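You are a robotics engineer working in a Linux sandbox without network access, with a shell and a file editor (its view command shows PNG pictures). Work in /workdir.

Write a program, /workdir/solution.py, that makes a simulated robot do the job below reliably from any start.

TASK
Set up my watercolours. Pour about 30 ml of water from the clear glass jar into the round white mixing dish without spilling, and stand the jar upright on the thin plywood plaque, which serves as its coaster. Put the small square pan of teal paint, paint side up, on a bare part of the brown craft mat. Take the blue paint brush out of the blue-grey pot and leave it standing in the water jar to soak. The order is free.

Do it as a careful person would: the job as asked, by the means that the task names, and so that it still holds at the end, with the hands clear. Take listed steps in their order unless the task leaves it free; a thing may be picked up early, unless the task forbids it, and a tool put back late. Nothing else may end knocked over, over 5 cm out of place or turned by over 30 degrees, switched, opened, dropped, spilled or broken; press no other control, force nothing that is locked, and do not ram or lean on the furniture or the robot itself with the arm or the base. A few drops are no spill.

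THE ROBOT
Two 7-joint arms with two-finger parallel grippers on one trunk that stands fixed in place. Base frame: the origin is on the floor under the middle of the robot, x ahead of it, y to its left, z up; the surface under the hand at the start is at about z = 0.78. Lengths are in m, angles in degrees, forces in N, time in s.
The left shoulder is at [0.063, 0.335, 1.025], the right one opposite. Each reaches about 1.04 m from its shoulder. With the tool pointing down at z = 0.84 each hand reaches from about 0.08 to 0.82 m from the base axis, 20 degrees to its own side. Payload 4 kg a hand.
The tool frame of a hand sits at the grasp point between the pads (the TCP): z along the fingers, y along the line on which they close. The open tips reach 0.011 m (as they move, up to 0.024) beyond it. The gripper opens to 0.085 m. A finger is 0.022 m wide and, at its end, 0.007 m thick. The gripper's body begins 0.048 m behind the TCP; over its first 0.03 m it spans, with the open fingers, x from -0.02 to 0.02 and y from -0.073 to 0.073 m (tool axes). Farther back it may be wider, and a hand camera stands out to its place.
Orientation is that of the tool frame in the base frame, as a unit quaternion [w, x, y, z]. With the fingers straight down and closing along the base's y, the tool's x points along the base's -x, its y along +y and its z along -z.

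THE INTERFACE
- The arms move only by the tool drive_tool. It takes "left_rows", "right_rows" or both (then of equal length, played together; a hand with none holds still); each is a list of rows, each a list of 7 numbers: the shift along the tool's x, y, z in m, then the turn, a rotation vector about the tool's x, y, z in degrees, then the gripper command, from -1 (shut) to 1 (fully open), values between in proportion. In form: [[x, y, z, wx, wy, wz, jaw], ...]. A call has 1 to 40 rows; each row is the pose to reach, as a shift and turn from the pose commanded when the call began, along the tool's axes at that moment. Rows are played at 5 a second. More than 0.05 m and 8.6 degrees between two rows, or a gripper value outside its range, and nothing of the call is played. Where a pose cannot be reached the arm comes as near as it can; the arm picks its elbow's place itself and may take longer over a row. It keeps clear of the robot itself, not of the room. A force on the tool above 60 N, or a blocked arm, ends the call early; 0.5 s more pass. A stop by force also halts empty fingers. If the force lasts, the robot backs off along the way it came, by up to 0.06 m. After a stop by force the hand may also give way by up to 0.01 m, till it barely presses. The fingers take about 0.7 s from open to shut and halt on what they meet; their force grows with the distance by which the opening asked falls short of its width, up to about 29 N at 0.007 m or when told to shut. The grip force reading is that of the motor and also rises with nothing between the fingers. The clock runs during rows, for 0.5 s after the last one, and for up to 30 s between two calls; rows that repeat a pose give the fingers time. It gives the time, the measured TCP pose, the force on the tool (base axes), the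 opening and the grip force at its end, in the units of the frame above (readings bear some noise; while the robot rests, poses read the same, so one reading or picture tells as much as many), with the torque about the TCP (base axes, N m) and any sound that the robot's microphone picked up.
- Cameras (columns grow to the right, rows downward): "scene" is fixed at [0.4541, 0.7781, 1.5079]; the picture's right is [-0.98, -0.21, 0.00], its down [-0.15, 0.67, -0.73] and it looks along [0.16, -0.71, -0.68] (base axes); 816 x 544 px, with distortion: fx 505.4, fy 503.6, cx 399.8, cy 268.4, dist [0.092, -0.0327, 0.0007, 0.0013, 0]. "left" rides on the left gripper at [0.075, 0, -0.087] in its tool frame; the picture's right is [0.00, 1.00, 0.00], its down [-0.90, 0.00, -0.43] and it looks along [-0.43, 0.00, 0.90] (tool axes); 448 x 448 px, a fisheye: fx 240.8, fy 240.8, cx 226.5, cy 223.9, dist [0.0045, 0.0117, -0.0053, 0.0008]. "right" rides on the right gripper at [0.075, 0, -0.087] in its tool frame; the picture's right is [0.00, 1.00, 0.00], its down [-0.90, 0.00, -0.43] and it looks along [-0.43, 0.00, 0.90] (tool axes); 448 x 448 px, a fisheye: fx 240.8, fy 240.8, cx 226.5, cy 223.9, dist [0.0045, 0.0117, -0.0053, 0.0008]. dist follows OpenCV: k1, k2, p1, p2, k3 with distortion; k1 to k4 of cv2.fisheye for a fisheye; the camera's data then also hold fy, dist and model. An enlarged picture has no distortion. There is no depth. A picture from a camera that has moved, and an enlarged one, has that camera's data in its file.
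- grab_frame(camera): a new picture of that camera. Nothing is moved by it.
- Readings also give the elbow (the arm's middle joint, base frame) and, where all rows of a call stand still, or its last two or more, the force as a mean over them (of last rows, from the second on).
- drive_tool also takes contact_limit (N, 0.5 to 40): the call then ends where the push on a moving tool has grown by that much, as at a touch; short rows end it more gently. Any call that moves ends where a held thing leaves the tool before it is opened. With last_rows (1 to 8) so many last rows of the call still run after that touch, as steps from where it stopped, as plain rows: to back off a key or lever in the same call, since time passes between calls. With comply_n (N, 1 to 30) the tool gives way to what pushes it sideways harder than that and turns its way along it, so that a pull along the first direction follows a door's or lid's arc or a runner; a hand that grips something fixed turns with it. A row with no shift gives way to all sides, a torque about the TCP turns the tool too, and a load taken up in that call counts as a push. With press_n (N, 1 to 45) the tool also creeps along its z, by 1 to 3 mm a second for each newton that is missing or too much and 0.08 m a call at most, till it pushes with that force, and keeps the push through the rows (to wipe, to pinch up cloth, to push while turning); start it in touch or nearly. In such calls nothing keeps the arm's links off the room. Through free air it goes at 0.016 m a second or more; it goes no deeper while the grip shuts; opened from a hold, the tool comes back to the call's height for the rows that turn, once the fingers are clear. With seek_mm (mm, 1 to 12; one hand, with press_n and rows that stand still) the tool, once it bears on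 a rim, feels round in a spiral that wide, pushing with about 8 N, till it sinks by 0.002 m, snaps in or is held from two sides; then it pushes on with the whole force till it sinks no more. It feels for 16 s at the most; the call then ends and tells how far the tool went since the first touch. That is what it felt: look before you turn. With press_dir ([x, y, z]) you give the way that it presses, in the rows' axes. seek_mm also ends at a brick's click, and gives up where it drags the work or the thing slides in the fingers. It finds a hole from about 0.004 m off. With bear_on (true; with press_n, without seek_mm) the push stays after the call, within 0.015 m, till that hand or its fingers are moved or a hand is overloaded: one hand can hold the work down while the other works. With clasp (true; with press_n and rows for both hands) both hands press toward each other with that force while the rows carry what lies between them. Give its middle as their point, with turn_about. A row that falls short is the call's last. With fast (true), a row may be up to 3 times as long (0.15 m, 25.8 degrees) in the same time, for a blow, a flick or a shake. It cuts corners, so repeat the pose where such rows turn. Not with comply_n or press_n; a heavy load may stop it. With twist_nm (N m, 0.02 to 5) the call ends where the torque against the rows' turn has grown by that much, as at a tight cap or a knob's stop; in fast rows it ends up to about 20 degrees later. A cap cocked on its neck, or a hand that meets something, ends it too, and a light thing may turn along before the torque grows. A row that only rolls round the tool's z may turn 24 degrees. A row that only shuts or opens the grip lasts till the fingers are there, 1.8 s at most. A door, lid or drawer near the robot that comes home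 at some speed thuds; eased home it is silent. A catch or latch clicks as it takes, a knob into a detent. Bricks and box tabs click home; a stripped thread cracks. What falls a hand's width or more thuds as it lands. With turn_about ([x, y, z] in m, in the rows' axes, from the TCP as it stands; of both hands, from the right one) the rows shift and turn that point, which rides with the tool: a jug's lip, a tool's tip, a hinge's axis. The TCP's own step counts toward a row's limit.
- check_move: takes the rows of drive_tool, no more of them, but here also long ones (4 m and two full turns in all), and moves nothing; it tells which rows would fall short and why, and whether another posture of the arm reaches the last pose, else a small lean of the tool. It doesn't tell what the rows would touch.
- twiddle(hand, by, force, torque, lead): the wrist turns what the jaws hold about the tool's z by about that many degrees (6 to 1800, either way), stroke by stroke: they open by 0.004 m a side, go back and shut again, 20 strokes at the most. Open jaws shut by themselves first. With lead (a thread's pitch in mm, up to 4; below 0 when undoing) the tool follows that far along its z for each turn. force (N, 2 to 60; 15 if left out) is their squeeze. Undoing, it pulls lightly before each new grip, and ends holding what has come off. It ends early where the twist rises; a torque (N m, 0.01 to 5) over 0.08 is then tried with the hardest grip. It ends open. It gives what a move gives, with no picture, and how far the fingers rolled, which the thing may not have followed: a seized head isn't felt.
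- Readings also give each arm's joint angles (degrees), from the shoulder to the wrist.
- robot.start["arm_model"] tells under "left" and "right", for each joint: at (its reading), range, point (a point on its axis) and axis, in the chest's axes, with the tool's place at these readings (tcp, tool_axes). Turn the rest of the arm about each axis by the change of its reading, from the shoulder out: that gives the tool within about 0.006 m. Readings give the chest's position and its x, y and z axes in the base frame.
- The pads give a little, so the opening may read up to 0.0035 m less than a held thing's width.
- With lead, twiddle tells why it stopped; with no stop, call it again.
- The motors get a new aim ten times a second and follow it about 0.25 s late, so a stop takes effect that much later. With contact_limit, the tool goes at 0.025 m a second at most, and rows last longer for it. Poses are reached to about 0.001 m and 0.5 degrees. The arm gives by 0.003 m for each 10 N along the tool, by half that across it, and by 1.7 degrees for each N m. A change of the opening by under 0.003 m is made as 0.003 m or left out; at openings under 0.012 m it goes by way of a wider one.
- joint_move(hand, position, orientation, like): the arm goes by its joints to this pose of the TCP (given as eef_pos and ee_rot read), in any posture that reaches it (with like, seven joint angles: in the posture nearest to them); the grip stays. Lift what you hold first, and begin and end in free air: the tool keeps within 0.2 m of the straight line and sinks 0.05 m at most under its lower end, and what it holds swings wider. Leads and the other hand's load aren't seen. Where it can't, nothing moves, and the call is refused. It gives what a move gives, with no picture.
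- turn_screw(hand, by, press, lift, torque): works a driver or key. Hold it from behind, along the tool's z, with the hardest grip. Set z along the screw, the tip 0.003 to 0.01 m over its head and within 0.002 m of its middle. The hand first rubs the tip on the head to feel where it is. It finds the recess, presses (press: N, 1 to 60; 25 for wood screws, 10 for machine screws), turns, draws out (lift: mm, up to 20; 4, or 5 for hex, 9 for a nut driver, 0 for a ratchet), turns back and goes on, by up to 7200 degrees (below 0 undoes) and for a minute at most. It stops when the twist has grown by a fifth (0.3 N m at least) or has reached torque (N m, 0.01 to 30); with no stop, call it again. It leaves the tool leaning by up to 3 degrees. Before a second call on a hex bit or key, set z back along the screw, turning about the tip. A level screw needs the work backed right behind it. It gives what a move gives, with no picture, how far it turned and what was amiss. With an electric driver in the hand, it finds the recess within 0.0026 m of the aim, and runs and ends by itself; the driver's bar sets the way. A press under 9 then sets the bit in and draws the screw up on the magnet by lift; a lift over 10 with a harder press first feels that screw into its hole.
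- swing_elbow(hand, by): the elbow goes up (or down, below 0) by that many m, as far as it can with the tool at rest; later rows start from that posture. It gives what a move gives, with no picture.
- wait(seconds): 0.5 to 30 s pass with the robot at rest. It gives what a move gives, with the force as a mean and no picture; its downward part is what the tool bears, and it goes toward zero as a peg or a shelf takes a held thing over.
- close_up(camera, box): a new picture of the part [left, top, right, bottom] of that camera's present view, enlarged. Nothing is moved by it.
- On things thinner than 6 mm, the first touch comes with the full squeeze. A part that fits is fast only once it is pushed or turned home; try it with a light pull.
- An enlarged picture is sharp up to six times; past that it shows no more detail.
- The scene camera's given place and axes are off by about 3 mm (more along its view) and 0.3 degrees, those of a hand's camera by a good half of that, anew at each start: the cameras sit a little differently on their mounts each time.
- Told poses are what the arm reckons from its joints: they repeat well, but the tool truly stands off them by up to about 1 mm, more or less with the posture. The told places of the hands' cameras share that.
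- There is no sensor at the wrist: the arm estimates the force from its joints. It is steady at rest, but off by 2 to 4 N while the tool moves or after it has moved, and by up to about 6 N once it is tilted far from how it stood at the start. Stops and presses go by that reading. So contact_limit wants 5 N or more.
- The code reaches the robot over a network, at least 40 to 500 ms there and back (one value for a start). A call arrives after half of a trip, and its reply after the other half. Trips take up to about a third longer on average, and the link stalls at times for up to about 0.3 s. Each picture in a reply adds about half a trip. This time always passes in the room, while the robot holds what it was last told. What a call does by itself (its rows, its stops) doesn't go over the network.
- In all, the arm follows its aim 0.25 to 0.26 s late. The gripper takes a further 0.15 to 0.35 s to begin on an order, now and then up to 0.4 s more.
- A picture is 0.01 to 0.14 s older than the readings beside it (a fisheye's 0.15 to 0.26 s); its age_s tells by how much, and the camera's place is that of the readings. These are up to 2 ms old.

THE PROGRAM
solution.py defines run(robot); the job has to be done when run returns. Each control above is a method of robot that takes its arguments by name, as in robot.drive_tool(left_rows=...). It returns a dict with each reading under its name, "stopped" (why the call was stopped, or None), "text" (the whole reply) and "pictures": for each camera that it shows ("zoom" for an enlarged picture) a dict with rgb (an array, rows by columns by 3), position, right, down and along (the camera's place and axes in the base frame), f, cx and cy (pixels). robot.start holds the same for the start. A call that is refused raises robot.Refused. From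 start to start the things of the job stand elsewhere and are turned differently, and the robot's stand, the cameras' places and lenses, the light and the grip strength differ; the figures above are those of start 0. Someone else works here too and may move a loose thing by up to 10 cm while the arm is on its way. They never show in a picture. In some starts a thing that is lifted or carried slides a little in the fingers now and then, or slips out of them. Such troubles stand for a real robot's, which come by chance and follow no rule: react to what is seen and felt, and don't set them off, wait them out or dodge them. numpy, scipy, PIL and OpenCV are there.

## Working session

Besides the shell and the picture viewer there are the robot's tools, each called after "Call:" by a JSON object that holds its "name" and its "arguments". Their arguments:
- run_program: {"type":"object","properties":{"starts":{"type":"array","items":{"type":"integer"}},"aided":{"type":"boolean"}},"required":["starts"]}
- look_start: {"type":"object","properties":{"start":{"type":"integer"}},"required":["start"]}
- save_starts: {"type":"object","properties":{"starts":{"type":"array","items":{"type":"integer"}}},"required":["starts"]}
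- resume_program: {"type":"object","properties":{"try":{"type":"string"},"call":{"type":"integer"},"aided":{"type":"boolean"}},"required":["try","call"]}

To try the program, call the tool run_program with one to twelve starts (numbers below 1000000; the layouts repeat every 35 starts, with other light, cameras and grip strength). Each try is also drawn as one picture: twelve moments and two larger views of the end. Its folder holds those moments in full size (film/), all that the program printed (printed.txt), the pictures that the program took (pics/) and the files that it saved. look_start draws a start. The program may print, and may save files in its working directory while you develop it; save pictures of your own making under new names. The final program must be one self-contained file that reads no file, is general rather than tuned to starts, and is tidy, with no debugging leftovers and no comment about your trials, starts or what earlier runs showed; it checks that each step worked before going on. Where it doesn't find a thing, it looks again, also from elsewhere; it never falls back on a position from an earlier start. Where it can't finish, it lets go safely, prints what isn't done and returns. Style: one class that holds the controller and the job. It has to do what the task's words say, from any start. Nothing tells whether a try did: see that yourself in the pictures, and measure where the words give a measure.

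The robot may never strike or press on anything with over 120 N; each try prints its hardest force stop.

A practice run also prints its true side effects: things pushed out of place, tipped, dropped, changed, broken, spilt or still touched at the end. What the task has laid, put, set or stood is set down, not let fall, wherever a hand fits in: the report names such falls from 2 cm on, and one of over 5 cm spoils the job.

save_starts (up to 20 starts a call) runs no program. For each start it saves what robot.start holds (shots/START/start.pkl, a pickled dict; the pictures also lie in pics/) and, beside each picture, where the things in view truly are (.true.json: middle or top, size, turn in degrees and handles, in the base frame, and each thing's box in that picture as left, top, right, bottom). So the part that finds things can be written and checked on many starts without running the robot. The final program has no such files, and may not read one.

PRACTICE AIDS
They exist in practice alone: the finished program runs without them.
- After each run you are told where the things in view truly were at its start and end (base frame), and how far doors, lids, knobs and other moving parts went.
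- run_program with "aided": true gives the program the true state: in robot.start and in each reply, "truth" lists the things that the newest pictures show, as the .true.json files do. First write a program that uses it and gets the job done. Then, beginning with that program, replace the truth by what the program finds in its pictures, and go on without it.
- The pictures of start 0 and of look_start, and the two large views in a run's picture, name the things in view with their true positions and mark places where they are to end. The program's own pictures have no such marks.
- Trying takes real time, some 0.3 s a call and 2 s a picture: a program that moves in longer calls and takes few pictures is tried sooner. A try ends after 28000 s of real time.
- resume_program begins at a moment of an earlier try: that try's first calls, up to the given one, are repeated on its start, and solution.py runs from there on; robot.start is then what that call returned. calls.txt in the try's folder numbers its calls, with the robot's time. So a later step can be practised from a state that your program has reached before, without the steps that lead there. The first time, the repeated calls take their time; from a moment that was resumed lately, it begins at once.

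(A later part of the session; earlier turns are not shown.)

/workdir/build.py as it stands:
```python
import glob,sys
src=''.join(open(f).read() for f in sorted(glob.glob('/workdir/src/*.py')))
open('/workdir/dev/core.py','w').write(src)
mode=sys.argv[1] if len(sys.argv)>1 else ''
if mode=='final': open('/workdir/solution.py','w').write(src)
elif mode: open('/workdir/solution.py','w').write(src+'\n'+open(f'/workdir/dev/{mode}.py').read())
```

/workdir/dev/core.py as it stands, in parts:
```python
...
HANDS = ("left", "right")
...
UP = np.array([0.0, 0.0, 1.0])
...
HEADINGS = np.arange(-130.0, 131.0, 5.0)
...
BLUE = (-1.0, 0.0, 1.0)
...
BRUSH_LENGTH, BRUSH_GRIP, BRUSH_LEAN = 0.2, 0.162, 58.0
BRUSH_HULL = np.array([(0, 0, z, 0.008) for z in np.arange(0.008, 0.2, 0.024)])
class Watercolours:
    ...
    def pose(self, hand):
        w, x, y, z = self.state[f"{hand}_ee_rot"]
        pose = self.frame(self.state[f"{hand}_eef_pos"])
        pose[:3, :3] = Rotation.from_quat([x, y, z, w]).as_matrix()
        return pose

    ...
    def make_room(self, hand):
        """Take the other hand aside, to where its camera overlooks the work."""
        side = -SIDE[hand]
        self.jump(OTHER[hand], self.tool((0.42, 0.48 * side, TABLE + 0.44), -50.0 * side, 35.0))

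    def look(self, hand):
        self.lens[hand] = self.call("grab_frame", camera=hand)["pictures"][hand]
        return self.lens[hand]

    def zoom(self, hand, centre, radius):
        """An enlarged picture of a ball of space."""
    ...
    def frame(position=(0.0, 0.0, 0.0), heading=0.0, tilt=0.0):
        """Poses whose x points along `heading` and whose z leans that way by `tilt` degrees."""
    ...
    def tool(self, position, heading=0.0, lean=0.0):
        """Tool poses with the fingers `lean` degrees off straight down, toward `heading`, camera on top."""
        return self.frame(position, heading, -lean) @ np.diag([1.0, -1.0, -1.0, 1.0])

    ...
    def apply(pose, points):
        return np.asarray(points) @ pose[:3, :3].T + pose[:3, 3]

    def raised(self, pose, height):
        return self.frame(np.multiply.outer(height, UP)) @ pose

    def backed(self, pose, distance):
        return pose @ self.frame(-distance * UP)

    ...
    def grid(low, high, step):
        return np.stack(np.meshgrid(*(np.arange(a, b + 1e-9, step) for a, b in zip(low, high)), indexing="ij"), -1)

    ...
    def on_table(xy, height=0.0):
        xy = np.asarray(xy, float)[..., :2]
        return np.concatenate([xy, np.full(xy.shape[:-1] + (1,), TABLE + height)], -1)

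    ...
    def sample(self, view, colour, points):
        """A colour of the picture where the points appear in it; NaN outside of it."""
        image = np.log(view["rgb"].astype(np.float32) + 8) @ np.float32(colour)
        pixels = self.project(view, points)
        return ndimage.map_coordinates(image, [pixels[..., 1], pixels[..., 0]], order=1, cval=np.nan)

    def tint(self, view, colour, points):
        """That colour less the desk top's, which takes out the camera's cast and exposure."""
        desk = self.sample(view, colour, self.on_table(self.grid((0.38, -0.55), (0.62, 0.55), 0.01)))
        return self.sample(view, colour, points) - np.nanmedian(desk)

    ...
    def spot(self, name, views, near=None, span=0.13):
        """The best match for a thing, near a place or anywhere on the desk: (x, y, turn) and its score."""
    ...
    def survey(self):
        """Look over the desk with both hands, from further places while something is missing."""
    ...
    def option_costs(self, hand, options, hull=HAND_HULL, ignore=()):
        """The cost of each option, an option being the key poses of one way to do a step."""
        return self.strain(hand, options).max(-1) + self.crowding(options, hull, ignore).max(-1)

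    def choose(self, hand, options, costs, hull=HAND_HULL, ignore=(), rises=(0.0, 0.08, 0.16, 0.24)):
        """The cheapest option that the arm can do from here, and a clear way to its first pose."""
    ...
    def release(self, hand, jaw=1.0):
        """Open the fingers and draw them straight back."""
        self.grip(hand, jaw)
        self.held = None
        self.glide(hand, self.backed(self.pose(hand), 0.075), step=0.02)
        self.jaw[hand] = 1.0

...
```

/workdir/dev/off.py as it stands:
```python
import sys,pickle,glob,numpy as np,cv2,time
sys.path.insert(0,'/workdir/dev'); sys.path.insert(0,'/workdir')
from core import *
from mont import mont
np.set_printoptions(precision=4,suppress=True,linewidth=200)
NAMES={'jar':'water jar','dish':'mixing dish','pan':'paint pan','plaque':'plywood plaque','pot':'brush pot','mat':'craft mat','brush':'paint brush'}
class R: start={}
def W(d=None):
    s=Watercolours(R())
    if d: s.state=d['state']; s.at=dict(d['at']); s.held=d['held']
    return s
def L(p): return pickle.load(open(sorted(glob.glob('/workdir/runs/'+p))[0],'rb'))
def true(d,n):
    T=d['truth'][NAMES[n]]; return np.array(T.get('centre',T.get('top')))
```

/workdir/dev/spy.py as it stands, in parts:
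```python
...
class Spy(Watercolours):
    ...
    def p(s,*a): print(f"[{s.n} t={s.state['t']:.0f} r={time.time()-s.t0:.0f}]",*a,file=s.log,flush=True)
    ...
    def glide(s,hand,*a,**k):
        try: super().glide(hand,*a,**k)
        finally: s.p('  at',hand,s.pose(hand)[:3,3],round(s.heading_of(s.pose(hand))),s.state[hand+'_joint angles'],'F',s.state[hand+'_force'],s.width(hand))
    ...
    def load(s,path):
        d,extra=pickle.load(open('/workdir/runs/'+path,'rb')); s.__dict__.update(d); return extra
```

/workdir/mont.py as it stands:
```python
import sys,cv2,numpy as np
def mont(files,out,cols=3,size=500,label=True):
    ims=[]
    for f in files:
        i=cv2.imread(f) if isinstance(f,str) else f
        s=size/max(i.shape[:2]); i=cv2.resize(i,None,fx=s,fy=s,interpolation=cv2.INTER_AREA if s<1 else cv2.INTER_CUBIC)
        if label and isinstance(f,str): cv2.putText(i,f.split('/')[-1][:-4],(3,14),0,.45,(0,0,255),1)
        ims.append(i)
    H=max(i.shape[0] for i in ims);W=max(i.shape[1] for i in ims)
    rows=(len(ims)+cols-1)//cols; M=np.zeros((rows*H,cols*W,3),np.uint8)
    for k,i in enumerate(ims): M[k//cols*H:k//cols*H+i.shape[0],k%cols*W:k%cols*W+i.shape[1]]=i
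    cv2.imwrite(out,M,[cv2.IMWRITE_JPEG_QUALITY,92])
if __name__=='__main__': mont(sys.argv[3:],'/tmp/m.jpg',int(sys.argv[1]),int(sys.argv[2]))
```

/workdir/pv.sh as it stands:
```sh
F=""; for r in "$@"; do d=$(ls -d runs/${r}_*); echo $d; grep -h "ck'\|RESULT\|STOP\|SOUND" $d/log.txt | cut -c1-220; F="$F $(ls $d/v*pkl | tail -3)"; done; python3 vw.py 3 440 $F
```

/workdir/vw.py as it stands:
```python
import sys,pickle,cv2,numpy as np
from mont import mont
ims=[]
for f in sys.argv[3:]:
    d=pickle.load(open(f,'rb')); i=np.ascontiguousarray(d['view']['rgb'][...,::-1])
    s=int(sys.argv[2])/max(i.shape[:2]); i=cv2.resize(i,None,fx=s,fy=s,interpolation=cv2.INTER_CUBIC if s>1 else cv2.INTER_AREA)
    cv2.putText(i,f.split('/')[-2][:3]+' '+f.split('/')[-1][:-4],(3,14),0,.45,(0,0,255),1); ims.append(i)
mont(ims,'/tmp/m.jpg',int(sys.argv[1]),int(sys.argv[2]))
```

```bash
cd /workdir; bash pv.sh 014 015 016
```

```text
runs/014_start38
[21 t=64 r=0] {'ck': '010_start38/ck021.pkl', 'lip': 0.005, 'heel': 0.02, 'rows': [-12, -10, -7, -4, -1, 1, 2, 2, 2, -2, -8, -14, -18, -20, -20]}
[29 t=86 r=94] RESULT 139.3 137.1 107.8 poured 31.5
runs/015_start38
[21 t=64 r=0] {'ck': '010_start38/ck021.pkl', 'lip': -0.004, 'heel': 0.018, 'rows': [-12, -10, -7, -4, -1, 1, 2, 2, 2, -2, -8, -14, -18, -20, -20]}
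[29 t=86 r=101] RESULT 139.3 137.0 108.7 poured 30.7
runs/016_start38
[21 t=64 r=0] {'ck': '010_start38/ck021.pkl', 'lip': -0.09, 'heel': 0.02, 'rows': [-12, -10, -7, -4, -1, 1, 2, 2, 2, -2, -8, -14, -18, -20, -20]}
[29 t=86 r=83] RESULT 139.3 137.1 109.9 poured 29.4
```

View /tmp/m.jpg

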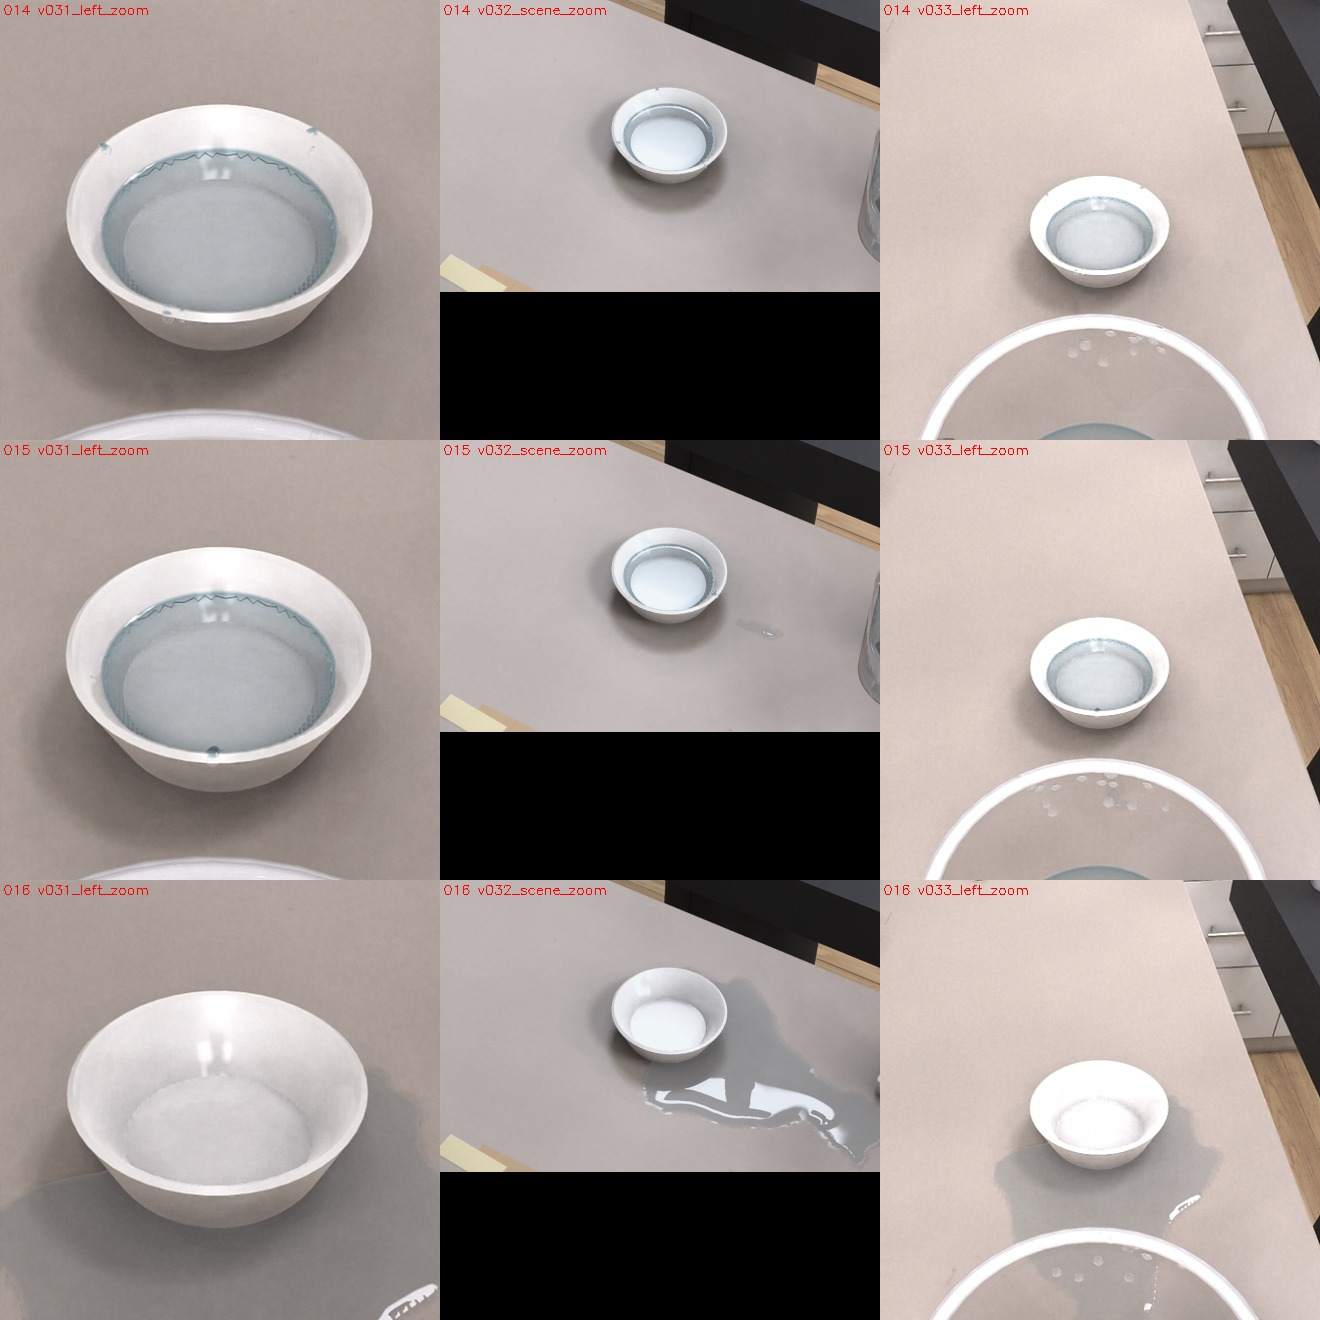

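```bash
cd /workdir && ls runs/010_start0/v*pkl | tail -8; python3 vw.py 4 400 $(for k in 0 37 38; do ls runs/010_start$k/v*pkl | tail -4; done); cat > /tmp/a.py <<'E'
from off import *
for k in (0,37,38):
  fs=sorted(glob.glob(f'/workdir/runs/010_start{k}/v*pkl'))[-4:]
  for f in fs:
    d=pickle.load(open(f,'rb')); s=W(d); v=d['view']; out=[]
    for n in ('plaque','jar','dish'):
        t=true(d,n); p,sc=s.spot(n,[v],t); out.append(f"{n} {((p[:2]-t[:2])*1000).round()} {sc:.2f}")
    print(k,f[-20:],*out)
E
./py /tmp/a.py
```

```text
runs/010_start0/v033_left_zoom.pkl
runs/010_start0/v034_left_left.pkl
runs/010_start0/v035_right_right.pkl
runs/010_start0/v038_left_zoom.pkl
runs/010_start0/v039_left_left.pkl
runs/010_start0/v040_right_right.pkl
runs/010_start0/v049_left_left.pkl
runs/010_start0/v050_right_right.pkl
0 0/v039_left_left.pkl plaque [ 4. -2.] 0.49 jar [  8. -10.] 0.28 dish [-200. -200.] 0.00
0 v040_right_right.pkl plaque [0. 0.] 0.62 jar [4. 6.] 0.37 dish [32. 72.] 0.47
0 0/v049_left_left.pkl plaque [4. 6.] 0.53 jar [-68. 102.] 0.16 dish [0. 4.] 0.98
0 v050_right_right.pkl plaque [2. 2.] 0.69 jar [0. 0.] 0.62 dish [-2.  4.] 0.71
37 7/v040_left_left.pkl plaque [0. 2.] 0.53 jar [0. 4.] 0.31 dish [-200. -200.] 0.00
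37 v041_right_right.pkl plaque [2. 2.] 0.70 jar [ 4. -6.] 0.24 dish [-74.  28.] 0.43
37 7/v050_left_left.pkl plaque [2. 4.] 0.60 jar [-56.  82.] 0.19 dish [0. 4.] 0.97
37 v051_right_right.pkl plaque [4. 4.] 0.61 jar [2. 2.] 0.72 dish [2. 4.] 0.78
38 8/v039_left_left.pkl plaque [ 0. -2.] 0.50 jar [0. 0.] 0.32 dish [-200. -200.] 0.00
38 v040_right_right.pkl plaque [0. 4.] 0.72 jar [2. 8.] 0.30 dish [0. 8.] 0.48
38 8/v049_left_left.pkl plaque [4. 2.] 0.59 jar [-2. 64.] 0.18 dish [2. 4.] 0.96
38 v050_right_right.pkl plaque [-2.  0.] 0.66 jar [2. 2.] 0.57 dish [0. 6.] 0.72
```

View /tmp/m.jpg

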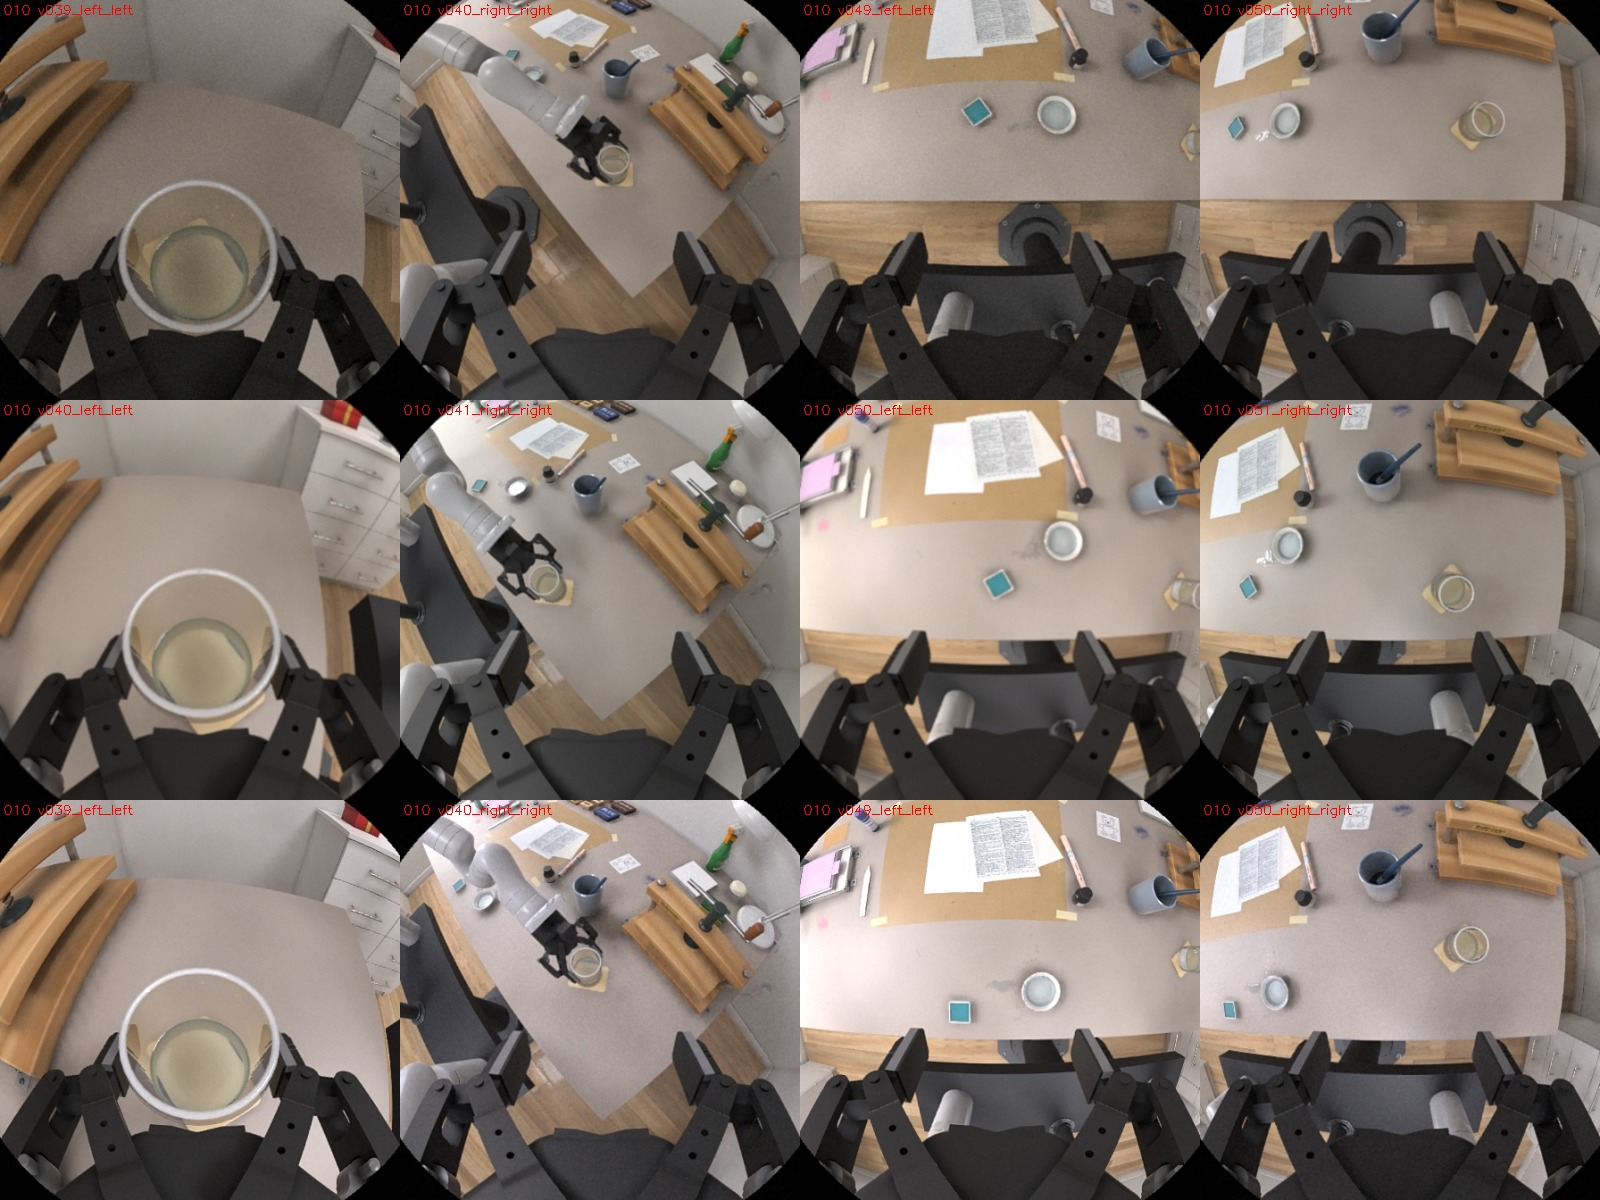

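```bash
cd /workdir && cat > dev/brush1.py <<'E'
PARAM={}
exec(open('/workdir/dev/spy.py').read())
def run(robot):
    s=Spy(robot); s.load('010_start38/ck045.pkl'); s.survey()
    T=s.T['paint brush']; s.p(T)
    s.brush=s.backed(s.frame(T['centre'],-90,T['tilt']),.1)
    hand='left'; s.make_room(hand)
    rolls=np.arange(-180,180,10.)
    grasps=s.brush@s.tool(BRUSH_GRIP*UP,rolls,BRUSH_LEAN)
    opts=np.stack([s.backed(grasps,.09),grasps,s.raised(grasps,.125)],1)
    for h in HANDS: s.p(h,s.option_costs(h,opts,ignore=['brush']).round(1))
    s.jaw[hand]=0.3
    best,legs=s.choose(hand,opts,s.option_costs(hand,opts,ignore=['brush']))
    s.glide(hand,*legs)
    def shots(c,r):
        for h in HANDS: s.look(h); s.zoom(h,c,r)
    shots(s.apply(s.brush,.15*UP),.08)
    s.glide(hand,opts[best,1],step=.006,contact_limit=12)
    s.p('w',s.grip(hand,-1)); s.look(hand)
    s.held=hand,'brush',np.linalg.inv(opts[best,1])@s.brush
    s.glide(hand,opts[best,2],step=.012)
    shots(s.apply(s.pose(hand)@s.held[2],.1*UP),.12); s.p(s.T['paint brush'])
    grip=np.linalg.inv(s.held[2]); jar=s.frame(s.on_table(s.at['jar'],.004),HEADINGS)
    ins=np.stack([jar@s.frame(p,0,22)@s.frame(heading=-rolls[best])@grip for p in([-.008,0,.12],[-.008,0,.09],[-.021,0,.01])],1)
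    hull=s.hull(s.held[2],BRUSH_HULL)
    s.brush=None
    best,legs=s.choose(hand,ins,s.option_costs(hand,ins,hull,['jar']),hull,[],(0,.03,.06))
    s.glide(hand,*legs,step=.025)
    shots(s.apply(s.pose(hand)@s.held[2],.07*UP),.14); s.p(s.T['paint brush'])
    s.glide(hand,ins[best,1:],step=.008,contact_limit=10)
    shots(s.apply(s.pose(hand)@s.held[2],.1*UP),.12); s.p(s.T['paint brush'])
    s.release(hand,.3)
    shots(s.on_table(s.at['jar'],.1),.12); s.p(s.T['paint brush'])
    s.survey(); shots(s.on_table(s.at['jar'],.1),.12); s.p(s.T['paint brush'])
E
python3 build.py brush1
```

```text
(no output)
```

Call:
{"name": "resume_program", "arguments": {"try": "010_start38", "call": 45, "aided": true}}

```text
start 38: the program ran to its end; ended at 215 s after 46 calls; force stops 0; side effects: none; picture: runs/017_start38/film.png
truly, at the start (base frame, m): water jar middle [0.474, -0.08, 0.827], turned -56.0 degrees; mixing dish middle [0.4, 0.113, 0.793], turned 36.0 degrees; front plaque face top [0.5, -0.33, 0.784], turned 133.0 degrees; paint pan middle [0.351, 0.295, 0.787], turned -91.0 degrees; craft mat top [0.75, 0.28, 0.78], turned -90.0 degrees; paint brush middle [0.643, -0.184, 0.88], turned -90.0 degrees; water jar top [0.474, -0.08, 0.786], turned -56.0 degrees; brush pot middle [0.643, -0.158, 0.832], turned -90.0 degrees; plywood plaque middle [0.5, -0.33, 0.782], turned 130.0 degrees; screw handle middle [0.755, -0.456, 1.001], turned to 0.0 degrees (shut 0.0, open 360.0); ink bottle cap middle [0.618, 0.021, 0.829], turned -140.0 degrees; ink bottle middle [0.618, 0.021, 0.806], turned -140.0 degrees; press platen middle [0.755, -0.44, 0.859], slid to 0.0 (shut 0.0, open 0.041); marker middle [0.713, 0.029, 0.787], turned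 -73.0 degrees
truly, at the end (base frame, m): water jar middle [0.502, -0.328, 0.831], turned -50.0 degrees; mixing dish middle [0.4, 0.113, 0.793], turned 36.0 degrees; front plaque face top [0.5, -0.33, 0.784], turned 133.0 degrees; paint pan middle [0.351, 0.295, 0.787], turned -91.0 degrees; craft mat top [0.75, 0.28, 0.78], turned -90.0 degrees; paint brush middle [0.517, -0.346, 0.878], turned -115.0 degrees; water jar top [0.502, -0.328, 0.79], turned -50.0 degrees; brush pot middle [0.643, -0.158, 0.832], turned -90.0 degrees; plywood plaque middle [0.5, -0.33, 0.782], turned 130.0 degrees; ink bottle cap middle [0.618, 0.021, 0.829], turned -140.0 degrees; ink bottle middle [0.618, 0.021, 0.806], turned -140.0 degrees
truly, parts that move: screw handle turns from 0 (shut) to 360 (open) degrees: 0 at the start, 0 to 0 on the way, 0 at the end; press platen slides from 0 (shut) to 41 (open) mm: 0 at the start, 0 to 0 on the way, 0 at the end
```

```bash
cd /workdir && d=$(ls -d runs/017*); cut -c1-240 $d/log.txt; cat $d/printed.txt | tail -5; python3 vw.py 4 400 $(ls $d/v*zoom.pkl)
```

```text
[50 t=133 r=17] survey plaque [-252.   72.] 0.68
[50 t=133 r=17] survey dish [2. 5.] 0.88
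[50 t=133 r=18] survey jar [2. 0.] 0.62
[50 t=133 r=18] survey pot [1. 2.] 0.77
[50 t=133 r=19] survey pan [3. 3.] 0.9
[50 t=133 r=20] survey mat [ 2. -2.] 0.57
[50 t=133 r=20] {'name': 'paint brush', 'centre': [0.643, -0.184, 0.88], 'size': [0.015, 0.015, 0.2], 'yaw': -90.0, 'tilt': 26, 'foot_top_z': [0.787, 0.974]}
[51 t=145 r=29] left [209.7 242.2 258.5 270.7 278.  279.5 275.1 265.4 251.3 213.6 187.2 160.7 133.9 105.9  55.9  37.4  25.5  16.1   9.1   4.3   1.8   0.6   0.2   0.1   0.1   0.5   2.    5.1  21.4  49.6  66.9  89.  110.7
 136.3 158.8 181.4]
[51 t=145 r=29] right [ 62.1  79.2  86.8  95.4 105.  114.9 124.2 132.1 137.9 121.2 115.7 108.7  99.3  86.1  47.7  37.1  27.1  18.1   8.4   3.4   1.9   1.5   1.1   0.8   0.7   1.8   3.7   6.   18.1  37.8  40.9  45.5  47.7
  52.4  53.   53.9]
[52 t=145 r=30] choose left 23 0.58 0.0 True
[53 t=152 r=34]   at left [ 0.5863 -0.1874  1.0009] -59 [45.8, 39.2, -13.7, 76.5, 55.9, 37.6, -41.3] F [-0.6, -0.4, -0.6] 0.0551
[58 t=159 r=43]   at left [ 0.6428 -0.211   0.9353] -59 [44.4, 50.1, -12.3, 67.2, 56.6, 34.4, -38.8] F [-0.7, 0.5, 0.8] 0.0551
[59 t=162 r=45] w 0.0096
[61 t=166 r=51]   at left [ 0.6431 -0.2106  1.0615] -59 [41.2, 45.1, -21.7, 54.8, 49.0, 49.9, -23.1] F [0.6, -1.7, -1.2] 0.0096
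[65 t=166 r=57] {'name': 'paint brush', 'centre': [0.643, -0.183, 1.006], 'size': [0.015, 0.015, 0.2], 'yaw': -89.0, 'tilt': 27, 'foot_top_z': [0.913, 1.098]}
[66 t=166 r=57] choose left 15 4.296 0.0 True
[67 t=175 r=62]   at left [ 0.5338 -0.3712  1.0543] -55 [50.0, 58.9, -33.2, 24.5, 33.8, 63.7, -9.1] F [-1.4, -0.9, -1.6] 0.0096
[71 t=175 r=68] {'name': 'paint brush', 'centre': [0.521, -0.352, 0.997], 'size': [0.015, 0.015, 0.2], 'yaw': -106.0, 'tilt': 21, 'foot_top_z': [0.9, 1.094]}
[72 t=184 r=75]   at left [ 0.5267 -0.3608  0.9441] -55 [45.7, 58.9, -31.8, 46.1, 37.8, 46.0, -18.3] F [-0.7, -1.0, 0.5] 0.0096
[76 t=184 r=82] {'name': 'paint brush', 'centre': [0.513, -0.341, 0.887], 'size': [0.015, 0.015, 0.2], 'yaw': -107.0, 'tilt': 22, 'foot_top_z': [0.791, 0.984]}
[78 t=191 r=86]   at left [ 0.5015 -0.3245  1.0054] -55 [43.1, 49.4, -32.7, 54.9, 36.0, 47.2, -19.8] F [1.1, -0.9, -1.0] 0.0556
[82 t=191 r=91] {'name': 'paint brush', 'centre': [0.517, -0.346, 0.878], 'size': [0.015, 0.015, 0.2], 'yaw': -115.0, 'tilt': 31, 'foot_top_z': [0.787, 0.969]}
[87 t=204 r=107] survey plaque [-252.  674.] 0.67
[87 t=204 r=107] survey dish [2. 5.] 0.87
[87 t=204 r=108] survey jar [2. 2.] 0.45
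[87 t=204 r=108] survey pot [1. 2.] 0.82
[87 t=204 r=109] survey pan [1. 3.] 0.9
[87 t=204 r=110] survey mat [ 2. -2.] 0.57
[91 t=204 r=118] {'name': 'paint brush', 'centre': [0.517, -0.346, 0.878], 'size': [0.015, 0.015, 0.2], 'yaw': -115.0, 'tilt': 31, 'foot_top_z': [0.787, 0.969]}
```

View /tmp/m.jpg

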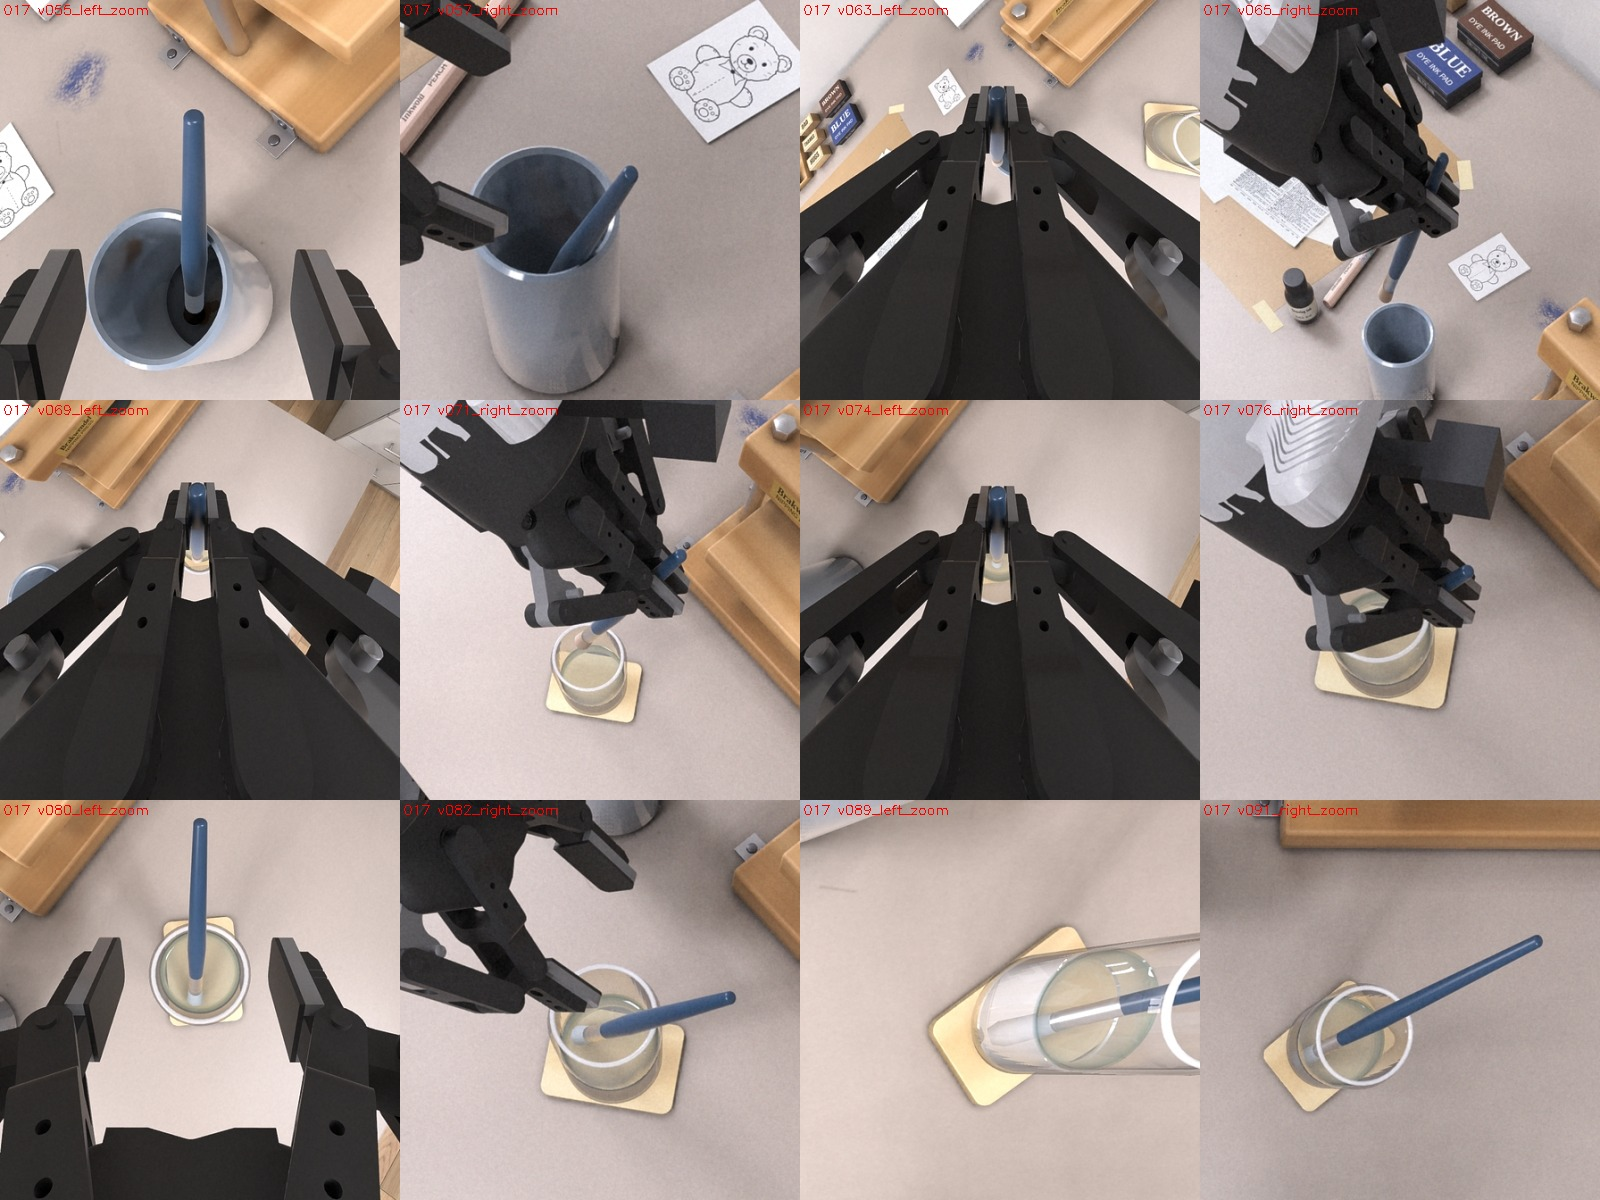

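```bash
cd /workdir && cat > /tmp/a.py <<'E'
from off import *
d=L('017*/v090*'); s=W(d); v=d['view']
T=d['truth']['paint brush']; c=np.array(T['centre'])
jar=true(d,'jar'); h=np.degrees(np.arctan2(*(c-jar)[1::-1])); print(h)
z=L('017*/v091*')['view']
for hh in (h,h-3,h+3):
  B=s.backed(s.frame(c,hh,31.4),.1); ss=np.arange(0,.215,.005)
  print(hh,np.round(s.sample(z,BLUE,s.apply(B,ss[:,None]*UP))*100).astype(int))
d=L('017*/v054*'); v=d['view']; B=s.backed(s.frame([.643,-.184,.88],-90,26),.1)
print(np.round(s.tint(v,BLUE,s.apply(B,ss[:,None]*UP))*100).astype(int))
ims=[]
for f in ['017*/v054*','017*/v056*','017*/v064*','017*/v079*','010_start0/v050*','010_start0/v049*','010_start37/v051*','010_start37/v050*']:
    v=L(f)['view']; im=np.log(v['rgb']+8.)@np.array(BLUE); ref=np.nanmedian(s.sample(v,BLUE,s.on_table(s.grid((0.38, -0.55), (0.62, 0.55), 0.01))))
    ims.append(cv2.applyColorMap(np.uint8(np.clip((im-ref)/1.0,0,1)*255),cv2.COLORMAP_JET)[:280])
mont(ims,'/tmp/m.jpg',4,448)
E
./py /tmp/a.py
```

```text
-50.19442890773472
-50.19442890773472 [-24 -12  -7  -9  -4  -4 -24 -23 -24 -17  22  37  49  52  55  58  59  65  60  57  62  59  61  58  52  51  44  38  34  37  41  51  52  50  44  23   1  -6 -10 -11 -12 -10 -10]
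-53.19442890773472 [-23  -4   3   4  -3  -1 -19 -16 -15  -7  47  51  53  54  54  58  61  64  60  56  62  59  60  61  57  57  55  50  47  40  35  29  29  28  34  42  49  44  50  45  -5 -11 -11]
-47.19442890773472 [-25 -15 -15 -18  -1 -11 -22 -22 -22 -22 -12   7  26  42  54  55  60  63  60  57  62  59  60  55  47  42  40  41  52  55  54  41  20  -2 -10  -9 -10 -12 -11 -10 -11 -11 -10]
[-1  9 20 19 21 22 22 23 27 30 34 35 39 41 44 45 45 49 48 53 54 54 56 56 57 53 57 55 56 55 55 55 56 55 53 52 52 53 51 55 52 -4 -6]
```

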